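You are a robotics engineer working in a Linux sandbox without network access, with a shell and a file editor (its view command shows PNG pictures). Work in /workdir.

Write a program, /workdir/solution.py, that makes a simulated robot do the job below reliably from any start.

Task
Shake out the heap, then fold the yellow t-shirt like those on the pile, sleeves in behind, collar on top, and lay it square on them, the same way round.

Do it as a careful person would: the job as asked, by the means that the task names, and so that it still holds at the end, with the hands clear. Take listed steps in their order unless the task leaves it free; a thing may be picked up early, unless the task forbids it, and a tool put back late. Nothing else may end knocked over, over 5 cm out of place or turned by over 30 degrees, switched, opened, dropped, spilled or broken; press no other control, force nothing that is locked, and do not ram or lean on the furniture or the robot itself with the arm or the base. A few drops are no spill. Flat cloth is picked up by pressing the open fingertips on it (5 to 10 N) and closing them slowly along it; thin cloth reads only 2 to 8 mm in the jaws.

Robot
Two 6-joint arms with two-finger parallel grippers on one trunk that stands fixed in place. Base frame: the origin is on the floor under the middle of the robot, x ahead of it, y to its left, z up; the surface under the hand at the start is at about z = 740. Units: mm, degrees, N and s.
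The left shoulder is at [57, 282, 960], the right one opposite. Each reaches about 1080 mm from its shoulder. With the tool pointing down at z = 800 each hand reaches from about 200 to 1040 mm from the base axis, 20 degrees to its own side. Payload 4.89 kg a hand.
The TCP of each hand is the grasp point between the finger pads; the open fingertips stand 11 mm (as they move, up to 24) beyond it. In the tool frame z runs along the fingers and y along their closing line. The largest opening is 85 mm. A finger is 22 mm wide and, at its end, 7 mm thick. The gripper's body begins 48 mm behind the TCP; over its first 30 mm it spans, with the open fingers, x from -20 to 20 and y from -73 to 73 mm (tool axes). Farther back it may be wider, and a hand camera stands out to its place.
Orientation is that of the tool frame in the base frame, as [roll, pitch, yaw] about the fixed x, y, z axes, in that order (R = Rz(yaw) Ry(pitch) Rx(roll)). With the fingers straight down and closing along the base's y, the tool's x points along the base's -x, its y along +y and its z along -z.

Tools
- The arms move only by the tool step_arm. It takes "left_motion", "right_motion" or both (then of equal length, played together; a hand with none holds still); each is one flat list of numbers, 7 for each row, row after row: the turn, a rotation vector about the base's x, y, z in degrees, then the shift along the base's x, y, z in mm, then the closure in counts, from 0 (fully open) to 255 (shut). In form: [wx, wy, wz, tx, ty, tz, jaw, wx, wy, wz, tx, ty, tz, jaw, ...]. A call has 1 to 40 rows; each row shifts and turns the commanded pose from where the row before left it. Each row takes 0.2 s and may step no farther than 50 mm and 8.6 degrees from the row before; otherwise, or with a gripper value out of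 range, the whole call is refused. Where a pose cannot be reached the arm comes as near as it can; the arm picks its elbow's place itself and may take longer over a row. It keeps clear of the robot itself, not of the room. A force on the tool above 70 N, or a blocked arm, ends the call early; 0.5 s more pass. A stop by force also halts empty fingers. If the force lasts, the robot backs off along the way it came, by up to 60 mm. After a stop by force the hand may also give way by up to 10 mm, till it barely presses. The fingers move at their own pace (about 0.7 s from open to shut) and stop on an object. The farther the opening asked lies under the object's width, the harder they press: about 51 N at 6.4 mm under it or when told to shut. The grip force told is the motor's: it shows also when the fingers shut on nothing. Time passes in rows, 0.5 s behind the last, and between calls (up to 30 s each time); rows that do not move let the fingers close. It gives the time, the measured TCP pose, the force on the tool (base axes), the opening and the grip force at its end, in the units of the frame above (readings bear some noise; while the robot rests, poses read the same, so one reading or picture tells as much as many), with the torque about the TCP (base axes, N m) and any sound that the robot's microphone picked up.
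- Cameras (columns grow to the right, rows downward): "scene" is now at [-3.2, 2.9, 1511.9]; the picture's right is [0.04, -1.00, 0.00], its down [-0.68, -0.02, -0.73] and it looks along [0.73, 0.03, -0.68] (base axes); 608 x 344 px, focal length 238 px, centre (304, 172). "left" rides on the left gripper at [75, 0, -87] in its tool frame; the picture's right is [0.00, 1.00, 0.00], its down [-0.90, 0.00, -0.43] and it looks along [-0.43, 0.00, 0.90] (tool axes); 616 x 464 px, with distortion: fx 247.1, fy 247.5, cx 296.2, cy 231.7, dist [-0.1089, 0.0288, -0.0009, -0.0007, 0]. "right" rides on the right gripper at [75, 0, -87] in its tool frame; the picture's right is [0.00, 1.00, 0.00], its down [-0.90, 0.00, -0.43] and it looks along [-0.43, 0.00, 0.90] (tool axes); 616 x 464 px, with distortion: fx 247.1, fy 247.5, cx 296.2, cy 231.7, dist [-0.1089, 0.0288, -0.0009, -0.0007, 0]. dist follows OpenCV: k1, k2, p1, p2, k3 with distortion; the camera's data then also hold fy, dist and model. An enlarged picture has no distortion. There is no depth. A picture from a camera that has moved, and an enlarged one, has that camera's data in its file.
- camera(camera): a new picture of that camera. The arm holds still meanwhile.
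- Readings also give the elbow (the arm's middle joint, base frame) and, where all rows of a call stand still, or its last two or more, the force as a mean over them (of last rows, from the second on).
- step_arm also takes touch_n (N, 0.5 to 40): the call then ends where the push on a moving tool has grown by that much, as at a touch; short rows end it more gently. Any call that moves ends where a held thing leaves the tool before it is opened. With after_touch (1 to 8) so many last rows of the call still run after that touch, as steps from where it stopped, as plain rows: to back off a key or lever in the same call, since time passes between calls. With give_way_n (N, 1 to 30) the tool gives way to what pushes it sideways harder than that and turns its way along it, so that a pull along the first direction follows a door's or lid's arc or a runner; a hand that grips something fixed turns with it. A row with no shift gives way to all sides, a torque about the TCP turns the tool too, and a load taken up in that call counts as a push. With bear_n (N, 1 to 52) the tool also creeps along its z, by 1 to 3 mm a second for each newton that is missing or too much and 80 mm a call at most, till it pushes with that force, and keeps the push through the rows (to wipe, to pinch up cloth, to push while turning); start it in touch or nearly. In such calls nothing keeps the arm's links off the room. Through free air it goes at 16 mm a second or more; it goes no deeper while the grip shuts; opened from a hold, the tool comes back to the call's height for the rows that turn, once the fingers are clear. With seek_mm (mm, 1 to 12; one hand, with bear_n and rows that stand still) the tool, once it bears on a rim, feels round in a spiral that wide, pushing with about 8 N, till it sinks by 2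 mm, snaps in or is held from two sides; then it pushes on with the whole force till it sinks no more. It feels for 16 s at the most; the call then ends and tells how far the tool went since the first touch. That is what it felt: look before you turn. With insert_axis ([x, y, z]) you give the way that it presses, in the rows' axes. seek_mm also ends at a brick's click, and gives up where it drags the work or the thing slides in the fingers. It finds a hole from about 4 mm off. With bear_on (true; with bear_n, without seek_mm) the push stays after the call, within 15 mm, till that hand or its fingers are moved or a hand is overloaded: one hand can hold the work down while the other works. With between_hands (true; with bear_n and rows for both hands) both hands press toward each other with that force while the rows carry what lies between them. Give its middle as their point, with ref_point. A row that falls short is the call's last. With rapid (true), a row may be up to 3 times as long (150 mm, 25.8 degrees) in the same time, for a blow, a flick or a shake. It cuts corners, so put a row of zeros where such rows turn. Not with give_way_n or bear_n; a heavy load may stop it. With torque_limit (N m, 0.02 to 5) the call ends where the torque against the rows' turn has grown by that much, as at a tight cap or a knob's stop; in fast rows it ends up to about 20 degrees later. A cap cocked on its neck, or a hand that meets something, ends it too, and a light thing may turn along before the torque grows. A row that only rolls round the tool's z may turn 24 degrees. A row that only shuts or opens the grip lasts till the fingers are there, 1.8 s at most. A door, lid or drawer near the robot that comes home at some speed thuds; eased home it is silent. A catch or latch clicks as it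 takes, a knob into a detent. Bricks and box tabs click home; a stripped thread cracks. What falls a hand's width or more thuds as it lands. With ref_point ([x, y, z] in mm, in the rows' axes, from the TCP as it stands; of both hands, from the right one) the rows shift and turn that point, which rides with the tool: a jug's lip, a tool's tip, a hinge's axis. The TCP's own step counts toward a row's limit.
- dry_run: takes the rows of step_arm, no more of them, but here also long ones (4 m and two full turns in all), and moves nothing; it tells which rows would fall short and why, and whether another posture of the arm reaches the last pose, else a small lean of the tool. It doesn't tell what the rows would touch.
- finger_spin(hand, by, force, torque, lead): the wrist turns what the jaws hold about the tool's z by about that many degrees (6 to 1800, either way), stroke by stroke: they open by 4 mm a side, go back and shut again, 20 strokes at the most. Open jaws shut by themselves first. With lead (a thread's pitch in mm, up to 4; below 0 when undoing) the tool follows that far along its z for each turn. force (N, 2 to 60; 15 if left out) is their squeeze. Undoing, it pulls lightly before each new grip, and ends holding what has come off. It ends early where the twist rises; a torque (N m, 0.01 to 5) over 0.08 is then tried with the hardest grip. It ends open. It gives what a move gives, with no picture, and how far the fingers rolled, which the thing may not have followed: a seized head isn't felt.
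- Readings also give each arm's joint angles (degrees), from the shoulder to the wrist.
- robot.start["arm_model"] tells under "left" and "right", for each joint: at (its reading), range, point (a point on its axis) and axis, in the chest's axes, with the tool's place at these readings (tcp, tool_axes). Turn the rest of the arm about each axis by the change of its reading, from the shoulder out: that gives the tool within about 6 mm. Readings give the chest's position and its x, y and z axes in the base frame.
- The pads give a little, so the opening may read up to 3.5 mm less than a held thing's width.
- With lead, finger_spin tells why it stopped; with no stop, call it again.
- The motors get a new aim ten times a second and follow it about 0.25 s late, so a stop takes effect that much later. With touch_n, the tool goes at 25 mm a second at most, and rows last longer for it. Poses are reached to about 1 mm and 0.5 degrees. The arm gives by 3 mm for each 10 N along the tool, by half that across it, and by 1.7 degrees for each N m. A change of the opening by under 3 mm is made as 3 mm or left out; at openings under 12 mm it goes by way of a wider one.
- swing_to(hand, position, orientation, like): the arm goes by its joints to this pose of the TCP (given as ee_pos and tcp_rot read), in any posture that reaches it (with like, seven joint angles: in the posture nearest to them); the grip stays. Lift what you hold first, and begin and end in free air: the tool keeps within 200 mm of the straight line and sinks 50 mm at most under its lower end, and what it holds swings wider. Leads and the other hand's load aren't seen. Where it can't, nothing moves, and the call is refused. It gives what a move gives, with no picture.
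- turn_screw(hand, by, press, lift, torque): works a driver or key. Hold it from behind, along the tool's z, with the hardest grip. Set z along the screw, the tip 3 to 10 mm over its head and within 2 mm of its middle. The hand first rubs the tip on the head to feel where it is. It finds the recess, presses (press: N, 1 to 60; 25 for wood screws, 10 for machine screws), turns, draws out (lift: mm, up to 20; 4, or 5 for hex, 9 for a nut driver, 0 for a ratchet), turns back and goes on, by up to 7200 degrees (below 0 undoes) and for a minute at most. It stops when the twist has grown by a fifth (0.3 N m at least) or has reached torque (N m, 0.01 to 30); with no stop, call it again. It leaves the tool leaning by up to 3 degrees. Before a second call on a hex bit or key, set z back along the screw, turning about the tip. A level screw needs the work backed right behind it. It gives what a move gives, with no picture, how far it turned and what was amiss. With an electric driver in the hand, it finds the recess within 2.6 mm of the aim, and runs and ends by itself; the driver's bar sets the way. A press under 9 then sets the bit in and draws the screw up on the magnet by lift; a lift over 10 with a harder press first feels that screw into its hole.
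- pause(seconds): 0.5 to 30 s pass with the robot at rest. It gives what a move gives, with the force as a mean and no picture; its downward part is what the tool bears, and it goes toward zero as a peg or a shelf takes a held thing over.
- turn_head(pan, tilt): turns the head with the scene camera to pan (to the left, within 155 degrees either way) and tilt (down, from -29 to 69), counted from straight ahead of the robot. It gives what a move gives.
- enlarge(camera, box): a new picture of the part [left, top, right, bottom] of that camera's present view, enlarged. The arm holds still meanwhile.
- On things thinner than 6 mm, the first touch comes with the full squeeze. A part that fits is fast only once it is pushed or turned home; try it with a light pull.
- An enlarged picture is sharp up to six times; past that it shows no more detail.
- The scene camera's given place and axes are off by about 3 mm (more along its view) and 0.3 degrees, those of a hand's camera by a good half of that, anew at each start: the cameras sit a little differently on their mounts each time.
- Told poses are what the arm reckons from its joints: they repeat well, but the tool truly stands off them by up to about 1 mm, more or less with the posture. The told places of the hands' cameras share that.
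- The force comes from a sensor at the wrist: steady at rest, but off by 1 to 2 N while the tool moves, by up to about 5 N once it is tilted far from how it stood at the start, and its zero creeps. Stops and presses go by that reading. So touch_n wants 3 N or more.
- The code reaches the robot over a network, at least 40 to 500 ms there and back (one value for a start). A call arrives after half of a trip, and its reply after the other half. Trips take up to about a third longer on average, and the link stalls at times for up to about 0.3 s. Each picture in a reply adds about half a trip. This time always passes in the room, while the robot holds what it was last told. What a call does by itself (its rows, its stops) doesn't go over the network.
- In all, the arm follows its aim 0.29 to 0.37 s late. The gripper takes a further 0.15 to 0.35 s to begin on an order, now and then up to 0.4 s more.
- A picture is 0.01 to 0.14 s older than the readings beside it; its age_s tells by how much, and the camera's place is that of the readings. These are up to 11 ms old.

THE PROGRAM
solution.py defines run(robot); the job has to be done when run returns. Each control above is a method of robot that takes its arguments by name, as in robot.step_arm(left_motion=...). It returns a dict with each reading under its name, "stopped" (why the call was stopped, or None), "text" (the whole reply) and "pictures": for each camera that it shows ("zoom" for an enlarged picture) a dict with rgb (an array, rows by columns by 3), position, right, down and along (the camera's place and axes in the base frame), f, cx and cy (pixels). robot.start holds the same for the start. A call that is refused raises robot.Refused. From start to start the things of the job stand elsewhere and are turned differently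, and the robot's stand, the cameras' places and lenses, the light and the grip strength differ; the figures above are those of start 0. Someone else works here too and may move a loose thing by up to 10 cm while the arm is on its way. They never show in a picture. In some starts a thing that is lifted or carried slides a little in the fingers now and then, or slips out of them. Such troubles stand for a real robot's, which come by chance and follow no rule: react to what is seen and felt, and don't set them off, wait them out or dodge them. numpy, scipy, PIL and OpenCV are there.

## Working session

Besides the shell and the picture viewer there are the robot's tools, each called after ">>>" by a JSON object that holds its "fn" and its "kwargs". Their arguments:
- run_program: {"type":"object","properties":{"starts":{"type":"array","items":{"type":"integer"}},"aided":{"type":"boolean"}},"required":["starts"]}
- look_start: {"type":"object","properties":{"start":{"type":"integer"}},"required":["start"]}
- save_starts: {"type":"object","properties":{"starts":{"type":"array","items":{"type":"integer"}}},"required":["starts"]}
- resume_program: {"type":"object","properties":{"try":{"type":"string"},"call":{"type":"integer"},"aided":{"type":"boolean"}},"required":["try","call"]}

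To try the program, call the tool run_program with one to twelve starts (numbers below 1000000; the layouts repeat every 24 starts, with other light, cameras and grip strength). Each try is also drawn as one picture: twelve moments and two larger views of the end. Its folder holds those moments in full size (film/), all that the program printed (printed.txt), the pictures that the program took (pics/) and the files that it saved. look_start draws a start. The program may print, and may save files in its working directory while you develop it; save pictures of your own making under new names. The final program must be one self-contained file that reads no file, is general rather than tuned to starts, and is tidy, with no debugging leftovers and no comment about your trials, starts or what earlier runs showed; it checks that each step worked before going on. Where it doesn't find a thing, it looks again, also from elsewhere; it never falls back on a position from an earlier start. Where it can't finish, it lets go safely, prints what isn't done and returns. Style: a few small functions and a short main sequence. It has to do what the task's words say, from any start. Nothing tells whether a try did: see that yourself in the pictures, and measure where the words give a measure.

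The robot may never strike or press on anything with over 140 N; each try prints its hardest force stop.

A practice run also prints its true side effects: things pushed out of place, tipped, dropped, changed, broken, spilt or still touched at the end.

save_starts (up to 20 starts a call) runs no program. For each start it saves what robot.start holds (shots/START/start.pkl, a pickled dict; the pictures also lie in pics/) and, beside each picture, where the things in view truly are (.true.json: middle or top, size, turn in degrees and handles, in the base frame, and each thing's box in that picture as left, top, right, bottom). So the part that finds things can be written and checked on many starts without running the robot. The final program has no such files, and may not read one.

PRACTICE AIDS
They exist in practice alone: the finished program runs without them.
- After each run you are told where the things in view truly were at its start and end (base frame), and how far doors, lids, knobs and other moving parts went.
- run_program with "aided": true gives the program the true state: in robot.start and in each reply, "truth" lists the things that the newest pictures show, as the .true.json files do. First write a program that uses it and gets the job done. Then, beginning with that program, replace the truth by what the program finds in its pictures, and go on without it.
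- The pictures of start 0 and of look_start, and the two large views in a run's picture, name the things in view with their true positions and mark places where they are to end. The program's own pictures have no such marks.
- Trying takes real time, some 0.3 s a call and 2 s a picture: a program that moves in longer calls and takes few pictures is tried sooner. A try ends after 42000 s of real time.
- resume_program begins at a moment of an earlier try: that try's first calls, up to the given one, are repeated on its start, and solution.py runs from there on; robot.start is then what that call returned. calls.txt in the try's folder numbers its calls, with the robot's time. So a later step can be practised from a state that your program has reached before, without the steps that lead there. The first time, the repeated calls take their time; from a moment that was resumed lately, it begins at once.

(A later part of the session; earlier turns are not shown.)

View /workdir/runs/004_start0/film.png

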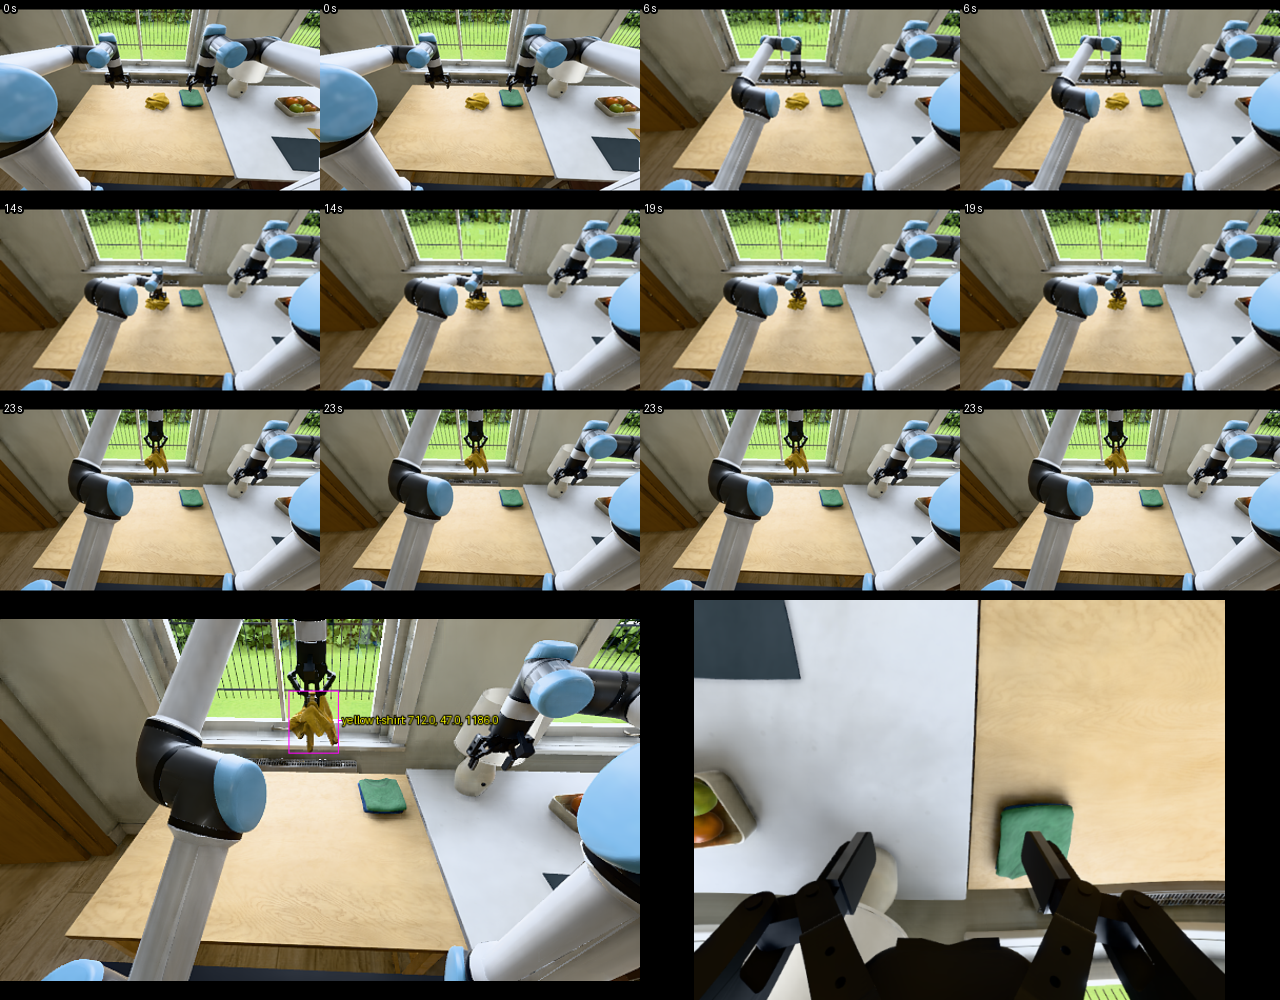

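View /workdir/runs/004_start0/pics/002_zoom.png

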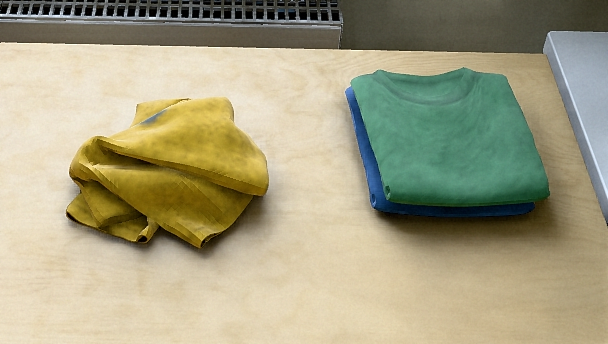

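View /workdir/runs/004_start0/pics/005_zoom.png

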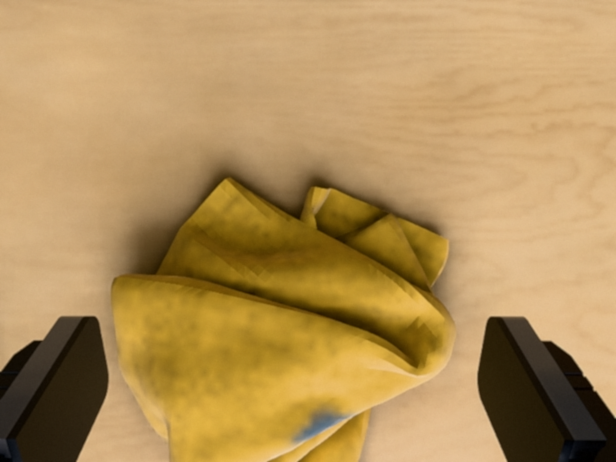

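```bash
cd /workdir; head -80 runs/004_start0/printed.txt | cut -c1-600; python3 -c "
import cv2
im=cv2.imread('runs/004_start0/film/11_23s.png'); print(im.shape)"
```

```text
[{'name': 'yellow t-shirt', 'centre': [802.0, 50.0, 762.0], 'corners': [[694.0, 19.0, 755.0], [818.0, -44.0, 756.0], [904.0, 95.0, 750.0], [732.0, 158.0, 745.0]], 'top_z': 805.0, 'own_corners': [[755.0, 21.0, 743.0], [805.0, 56.0, 742.0], [842.0, -7.0, 741.0], [744.0, 158.0, 742.0]], 'lies_open': 0.22, 'neck': [843.0, 91.0, 742.0]}]
start t 0.0 l: [615.3, 271.9, 1043.1] [-180.0, 0.0, 180.0] F[0.0, 0.0, 0.0] gap 85.2 gf 0.1 r: [529.8, -183.0, 1099.0] [180.0, 0.0, -180.0] F[0.0, 0.0, 0.0] gap 85.2 gf 0.2 wall 5539.4
time: 2.3
left_ee_pos: [599.6, 449.6, 1099.6]
left_tcp_rot: [-179.9, 0.0, 180.0]
left_wrist_force: [0.0, 0.4, 0.4]
left_moment: [-0.05, 0.0, 0.0]
left_finger_gap: 85.2
left_gripper_force: 0.1
left_joint angles: [-17.6, 4.5, 0.0, 91.6, 96.2, 89.9, -17.6]
left_elbow: [93.9, 423.1, 1384.1]
right_ee_pos: [599.8, -449.7, 1100.1]
right_tcp_rot: [179.8, 0.0, 180.0]
right_wrist_force: [-0.4, 0.6, -0.3]
right_moment: [-0.11, -0.06, -0.01]
right_finger_gap: 85.2
right_gripper_force: 0.1
right_joint angles: [-17.6, 4.6, 0.0, 91.5, 96.0, 89.8, -17.6]
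right_elbow: [94.1, -424.0, 1383.9]
left joints allow a turn about the tool's z of: [150.0, -190.0]
right joints allow a turn about the tool's z of: [190.0, -150.0]
chest position: [0.3, -0.3, 959.9]
chest axes: [[1.0, 0.0, 0.0], [0.0, 1.0, 0.0], [0.0, 0.0, 1.0]]
head pan, tilt: [2.0, 43.0]
dict_keys(['stopped', 'text', 'time', 'left_ee_pos', 'left_tcp_rot', 'left_wrist_force', 'left_moment', 'left_finger_gap', 'left_gripper_force', 'left_joint angles', 'left_elbow', 'right_ee_pos', 'right_tcp_rot', 'right_wrist_force', 'right_moment', 'right_finger_gap', 'right_gripper_force', 'right_joint angles', 'right_elbow', "left joints allow a turn about the tool's z of", "right joints allow a turn about the tool's z of", 'chest position', 'chest axes', 'head pan, tilt', 'truth', 'pictures']) dict_keys([])
aside t 2.3 l: [599.6, 449.6, 1099.6] [-179.9, 0.0, 180.0] F[0.0, 0.4, 0.4] gap 85.2 gf 0.1 r: [599.8, -449.7, 1100.1] [179.8, 0.0, 180.0] F[-0.4, 0.6, -0.3] gap 85.2 gf 0.1 wall 5548.7
4.34 times; it has an f, cx and cy of its own
dict_keys(['stopped', 'text', '4.34 times; it has an f, cx and cy of its own', 'truth', 'pictures']) {'position': array([  -3.1,    2.9, 1511.9]), 'right': array([ 0.0351, -0.9994,  0.    ]), 'down': array([-0.6815, -0.024 , -0.7315]), 'along': array([ 0.731 ,  0.0257, -0.6819]), 'f': 1035.3, 'cx': 191.1, 'cy': 159.0, 'age_s': 0.045} (344, 608, 3)
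over t 6.4 l: [753.2, 63.8, 983.6] [-179.9, -23.9, 179.8] F[1.1, 0.2, 0.8] gap 85.2 gf 0.1 r: [599.5, -449.7, 1100.1] [-180.0, 0.0, -180.0] F[-0.5, -0.4, -1.5] gap 85.2 gf 0.0 wall 5565.1
(462, 616, 3)
over t 8.7 l: [799.8, 49.6, 860.9] [180.0, -0.3, -179.6] F[0.4, -0.3, 0.5] gap 85.2 gf 0.1 r: [599.5, -449.7, 1100.0] [-180.0, 0.0, -180.0] F[-1.2, 0.3, -0.8] gap 85.2 gf 0.1 wall 5575.3
stopped stopped in row 3 (left hand): the force on the tool changed by as much as was asked; the commanded pose now lies on the row's line, as far along as the tool got
touch t 13.9 l: [801.0, 50.0, 765.7] [-180.0, 0.2, -180.0] F[-1.1, -0.1, 4.3] gap 85.2 gf 0.2 r: [599.5, -449.8, 1100.1] [-180.0, 0.0, -180.0] F[-1.1, 0.4, -1.0] gap 85.2 gf 0.1 wall 5669.3
time: 13.9
left_ee_pos: [801.0, 50.0, 765.7]
left_tcp_rot: [-180.0, 0.2, -180.0]
left_wrist_force: [-1.1, -0.1, 4.3]
left_moment: [0.01, -0.08, -0.03]
left_finger_gap: 85.2
left_gripper_force: 0.2
left_joint angles: [17.3, 59.0, 0.0, 57.0, 116.2, 90.1, 17.2]
left_elbow: [405.9, 305.1, 1178.9]
right_ee_pos: [599.5, -449.8, 1100.1]
right_tcp_rot: [-180.0, 0.0, -180.0]
right_wrist_force: [-1.1, 0.4, -1.0]
right_moment: [-0.04, -0.17, -0.01]
right_finger_gap: 85.2
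right_gripper_force: 0.1
right_joint angles: [-17.5, 4.5, 0.0, 91.6, 96.1, 90.0, -17.5]
right_elbow: [94.0, -422.9, 1384.1]
left joints allow a turn about the tool's z of: [190.0, -150.0]
chest position: [0.3, -0.3, 959.9]
chest axes: [[1.0, 0.0, 0.0], [0.0, 1.0, 0.0], [0.0, 0.0, 1.0]]
head pan, tilt: [2.0, 43.0]
stopped in row 3 (left hand): the force on the tool changed by as much as was asked; the commanded pose now lies on the row's line, as far along as the tool got
closed t 19.0 l: [801.7, 49.9, 775.6] [-179.9, 0.7, 179.7] F[-0.7, -0.5, 19.9] gap 15.2 gf 47.7 r: [599.0, -450.1, 1100.3] [-180.0, 0.0, -180.0] F[-0.9, 0.6, -1.0] gap 85.2 gf 0.0 wall 5878.4
time: 19.0
left_ee_pos: [801.7, 49.9, 775.6]
left_tcp_rot: [-179.9, 0.7, 179.7]
left_wrist_force: [-0.7, -0.5, 19.9]
left_mean force: [-0.84, 0.13, 14.43]
left_moment: [0.06, -0.01, -0.07]
left_finger_gap: 15.2
left_gripper_force: 47.7
left_joint angles: [17.3, 58.3, 0.0, 57.0, 115.9, 90.1, 16.9]
left_elbow: [403.1, 305.8, 1183.0]
right_ee_pos: [599.0, -450.1, 1100.3]
right_tcp_rot: [-180.0, 0.0, -180.0]
right_wrist_force: [-0.9, 0.6, -1.0]
right_mean force: [-1.05, 0.49, -0.92]
right_moment: [-0.06, -0.14, -0.01]
right_finger_gap: 85.2
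right_gripper_force: 0.0
right_joint angles: [-17.5, 4.5, 0.0, 91.6, 96.1, 90.0, -17.5]
right_elbow: [94.0, -422.9, 1384.1]
left joints allow a turn about the tool's z of: [190.0, -150.0]
chest position: [-0.2, -0.3, 959.9]
chest axes: [[1.0, 0.0, 0.0006], [0.0, 1.0, 0.0], [-0.0006, 0.0, 1.0]]
head pan, tilt: [2.0, 43.0]
up t 22.3 l: [707.3, 51.6, 1233.6] [-179.9, -0.2, -179.9] F[0.2, -0.6, -0.3] gap 14.3 gf 43.6 r: [599.5, -449.7, 1099.9] [-180.0, 0.0, -180.0] F[-1.1, 0.3, -1.3] gap 85.2 gf 0.0 wall 6028.0
(400, 640, 3)
```

```bash
cd /workdir; python3 - <<'E'
import pickle
print({s:pickle.load(open(f'shots/{s}/start.pkl','rb'))['left_ee_pos'][:2] for s in range(24)})
E
cat > dev/lib1.py <<'E'
import numpy as np, cv2, pickle, time
from scipy.spatial.transform import Rotation as Rot

DOWN = Rot.from_euler('xyz', [180, 0, 180], degrees=True)
def rz(a): return Rot.from_euler('z', a, degrees=True)
def ry(a): return Rot.from_euler('y', a, degrees=True)
def rx(a): return Rot.from_euler('x', a, degrees=True)
def A(*x): return np.array(x, float)
def unit(v): return np.asarray(v, float)/np.linalg.norm(v)
def counts(gap): return 255*(1-gap/85)
def tip(gap): return 24-57.3+np.sqrt(57.3**2-(gap/2-5.5)**2)
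def closing(d):
    a = (np.degrees(np.arctan2(d[1], d[0]))-90+90) % 180-90
    return rz(a)*DOWN

class Bot:
    def __init__(s, robot):
        s.r = robot; s.last = robot.start
        s.jaw = {h: 0 if robot.start[h+'_finger_gap'] > 30 else 255 for h in ('left','right')}
        s.cmd = {}
        for h in s.jaw: s.sync(h)
        s.w0 = time.time()
    def sync(s, h): s.cmd[h] = (np.array(s.last[h+'_ee_pos'], float), Rot.from_euler('xyz', s.last[h+'_tcp_rot'], degrees=True))
    def pos(s, h): return s.cmd[h][0]
    def rot(s, h): return s.cmd[h][1]
    def rows(s, h, pts):
        p, R = s.cmd[h]; out = []
        for q, Q, j in pts:
            out += list((Q*R.inv()).as_rotvec(degrees=True)) + list(np.array(q)-p) + [int(round(j))]
            p, R = np.array(q, float), Q
        s.jaw[h] = int(round(pts[-1][2])); s.cmd[h] = p, R
        return [float(x) for x in out]
    def play(s, paths, tag='', **kw):
        n = max(len(v) for v in paths.values())
        paths = {h: v + [v[-1]]*(n-len(v)) for h, v in paths.items()}
        for i in range(0, n, 40):
            s.last = rep = s.r.step_arm(**{h+'_motion': s.rows(h, v[i:i+40]) for h, v in paths.items()}, **kw)
            extra = rep['text'].split('head pan, tilt')[-1].split('\n')[1:]
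            s.show(tag, paths)
            if extra: print('   ', extra)
            for h in paths:
                if rep['stopped'] or 'bear_n' in kw or np.linalg.norm(s.pos(h)-rep[h+'_ee_pos']) > 12: s.sync(h)
            if rep['stopped']: break
        return rep
    def path(s, legs):
        """legs: list of dict(left=(p,R,j), right=..., step=, n=)"""
        hands = [h for h in ('left','right') if any(h in l for l in legs)]
        cur = {h: (s.pos(h), s.rot(h), s.jaw[h]) for h in hands}; out = {h: [] for h in hands}
        for l in legs:
            n = l.get('n', 1); G = {}
            for h in hands:
                g = list(l.get(h, ())) + [None]*3
                p, R, j = [c if x is None else x for x, c in zip(g, cur[h])]
                p = np.array(p, float); rv = (R*cur[h][1].inv()).as_rotvec(degrees=True)
                n = max(n, int(np.ceil(np.linalg.norm(p-cur[h][0])/l.get('step', 49))), int(np.ceil(np.linalg.norm(rv)/l.get('turn', 8.4))))
                G[h] = p, rv, j
            for h, (p, rv, j) in G.items():
                p0, R0, j0 = cur[h]
                out[h] += [(p0+(p-p0)*k/n, Rot.from_rotvec(rv*k/n, degrees=True)*R0, j0+(j-j0)*k/n) for k in range(1, n+1)]
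                cur[h] = out[h][-1]
        return out
    def go(s, tag, *legs, **kw): return s.play(s.path(legs), tag, **kw)
    def show(s, tag='', hands=('left','right')):
        l = s.last
        print(f"{tag} t={l['time']} wall={time.time()-s.w0:.0f} ({time.time()%100000:.0f})", *[f"| {h[0]}: cmd {np.round(s.pos(h),1).tolist()} is {l[h+'_ee_pos']} {l[h+'_tcp_rot']} F{l[h+'_wrist_force']} gap {l[h+'_finger_gap']} gf {l[h+'_gripper_force']}" for h in hands], flush=True)
    def zoom(s, pts, cam='scene', tag=''):
        uv = project(s.scene, pts); lo, hi = uv.min(0), uv.max(0)
        box = [int(max(0, lo[0])), int(max(0, lo[1])), int(min(608, hi[0])), int(min(344, hi[1]))]
        rep = s.r.enlarge(camera=cam, box=box); s.tell(rep, tag)
        return rep
    def tell(s, rep, tag=''):
        for t in rep.get('truth') or []:
            if 'yellow' in t['name']:
                s.tee = t; print('  truth', tag, {k: t[k] for k in ('centre','own_corners','neck','lies_open','top_z')})

def cube(c, r):
    return [np.array(c)+np.array(r)*[i, j, k] for i in (-1, 1) for j in (-1, 1) for k in (-1, 1)]
def project(pic, P):
    d = np.asarray(P, float) - pic['position']
    z = d @ pic['along']
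    return np.stack([pic['cx'] + pic['f']*(d @ pic['right'])/z, pic['cy'] + pic.get('fy', pic['f'])*(d @ pic['down'])/z], -1)
def which(robot):
    S = {0: [615.3, 271.9], 1: [542.9, 139.2], 2: [549.7, 111.3], 3: [553.3, 92.8], 4: [473.6, 23.9], 5: [563.1, 206.7], 6: [661.4, 252.3], 7: [642.3, 314.2], 8: [597.6, 241.1], 9: [604.1, 303.3], 10: [471.9, -49.4], 11: [599.0, 333.7], 12: [590.2, 196.5], 13: [585.5, 212.0], 14: [664.6, 262.6], 15: [563.6, 191.9], 16: [520.1, 209.2], 17: [531.8, 176.5], 18: [658.1, 297.5], 19: [558.9, 212.0], 20: [540.3, 149.3], 21: [553.2, 90.7], 22: [532.9, 173.6], 23: [564.3, 184.6]}
    return min(S, key=lambda k: np.linalg.norm(np.array(S[k])-robot.start['left_ee_pos'][:2]))
E
cat > dev/e2.py <<'E'
def run(robot):
    b = Bot(robot); k = which(robot); b.scene = robot.start['pictures']['scene']
    b.tell(robot.start); b.show('start %d' % k)
    T = b.tee; c = A(*T['centre']); oc = np.array(T['own_corners']); cs = np.array(T['corners'])
    b.go('aside', dict(left=([450,480,1000], DOWN, counts(50)), right=([450,-480,1000], DOWN, counts(50))))
    b.zoom(cube(c, [130,130,30]))
    if k not in (5, 8, 9, 14):
        b.zoom(cube([650,0,740], [400,600,0]))
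        return
    def spot(p, inset):
        d = unit((c-p)[:2]); return p[:2]+inset*d, d
    def lay(h):
        b.go('lay', {h: ([520,-20,1200], None)}, {h: ([520,480,790], None)})
        b.zoom(cube([550,150,740], [250,400,0]))
    if k == 5:
        p, d = spot(oc[3], 18)
        b.go('over', dict(left=([*p, 860], closing(d))))
        robot.camera(camera='left')
        b.go('touch', dict(left=([*p, 775],), step=40)); b.go('touch', dict(left=([*p, 750],), step=5), touch_n=5)
        b.go('close', dict(left=(None, None, 255), n=3), bear_n=7)
        b.go('lift', dict(left=([*p, 850],), step=30)); robot.camera(camera='left')
        b.go('up', dict(left=([500,150,1380], DOWN)))
        b.zoom(cube([500,150,1050], [100,200,340]))
        b.go('shake', *[dict(left=([500,150,z],), step=149) for z in (1240,1380,1240,1380)], rapid=True)
        b.zoom(cube([500,150,1050], [100,200,340]))
        lay('left')
    if k == 8:
        p, d = spot(oc[3], 15); R = closing([-d[1], d[0]]); z = 740+tip(50)+1
        b.go('over', dict(left=([*p, 860], R)), dict(left=([*p, z+12],)), dict(left=([*p, z],), n=2))
        b.go('close', dict(left=([*p, z+2], None, 255), n=5), dict(left=([*p, z+2.5],), n=2))
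        b.go('lift', dict(left=([*p, 850],), step=30)); robot.camera(camera='left')
        b.go('up', dict(left=([500,150,1380], DOWN)))
        b.zoom(cube([500,150,1050], [100,200,340]))
        lay('left')
    if k == 9:
        p, d = spot(cs[0], 18); z = 740+tip(50)+3
        b.go('over', dict(left=([*p, 860], closing(d))), dict(left=([*p, z+12],)), dict(left=([*p, z],), n=2))
        b.go('close', dict(left=(None, None, 255), n=2), bear_n=7)
        b.go('lift', dict(left=([*p, 850],), step=30)); robot.camera(camera='left')
        b.go('up', dict(left=([500,150,1380], DOWN)))
        b.zoom(cube([500,150,1050], [100,200,340]))
        b.go('shake', *[dict(left=([500,y,1380],), step=149) for y in (290,150,290,150)], rapid=True)
        b.zoom(cube([500,150,1050], [100,200,340]))
        lay('left')
    if k == 14:
        p, d = spot(oc[3], 18); q, e = spot(cs[1], 12); z = 740+tip(50)+1
        b.go('over', dict(left=([*p, 860], closing(d))), dict(left=([*p, z+12],)), dict(left=([*p, z],), n=2))
        b.go('close', dict(left=([*p, z+2], None, 255), n=5), dict(left=([*p, z+2.5],), n=2))
        b.go('drag', dict(left=([*p, 800],)), dict(left=([p[0]-150,p[1]+250,820],)))
        b.zoom(cube([650,150,740], [250,300,0]))
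        b.go('drag', dict(left=([350,550,800],)))
        b.zoom(cube([550,300,740], [250,300,0]))
E
cat dev/lib1.py dev/e2.py > solution.py; python3 -c "import solution"
```

```text
{0: [615.3, 271.9], 1: [542.9, 139.2], 2: [549.7, 111.3], 3: [553.3, 92.8], 4: [473.6, 23.9], 5: [563.1, 206.7], 6: [661.4, 252.3], 7: [642.3, 314.2], 8: [597.6, 241.1], 9: [604.1, 303.3], 10: [471.9, -49.4], 11: [599.0, 333.7], 12: [590.2, 196.5], 13: [585.5, 212.0], 14: [664.6, 262.6], 15: [563.6, 191.9], 16: [520.1, 209.2], 17: [531.8, 176.5], 18: [658.1, 297.5], 19: [558.9, 212.0], 20: [540.3, 149.3], 21: [553.2, 90.7], 22: [532.9, 173.6], 23: [564.3, 184.6]}
```

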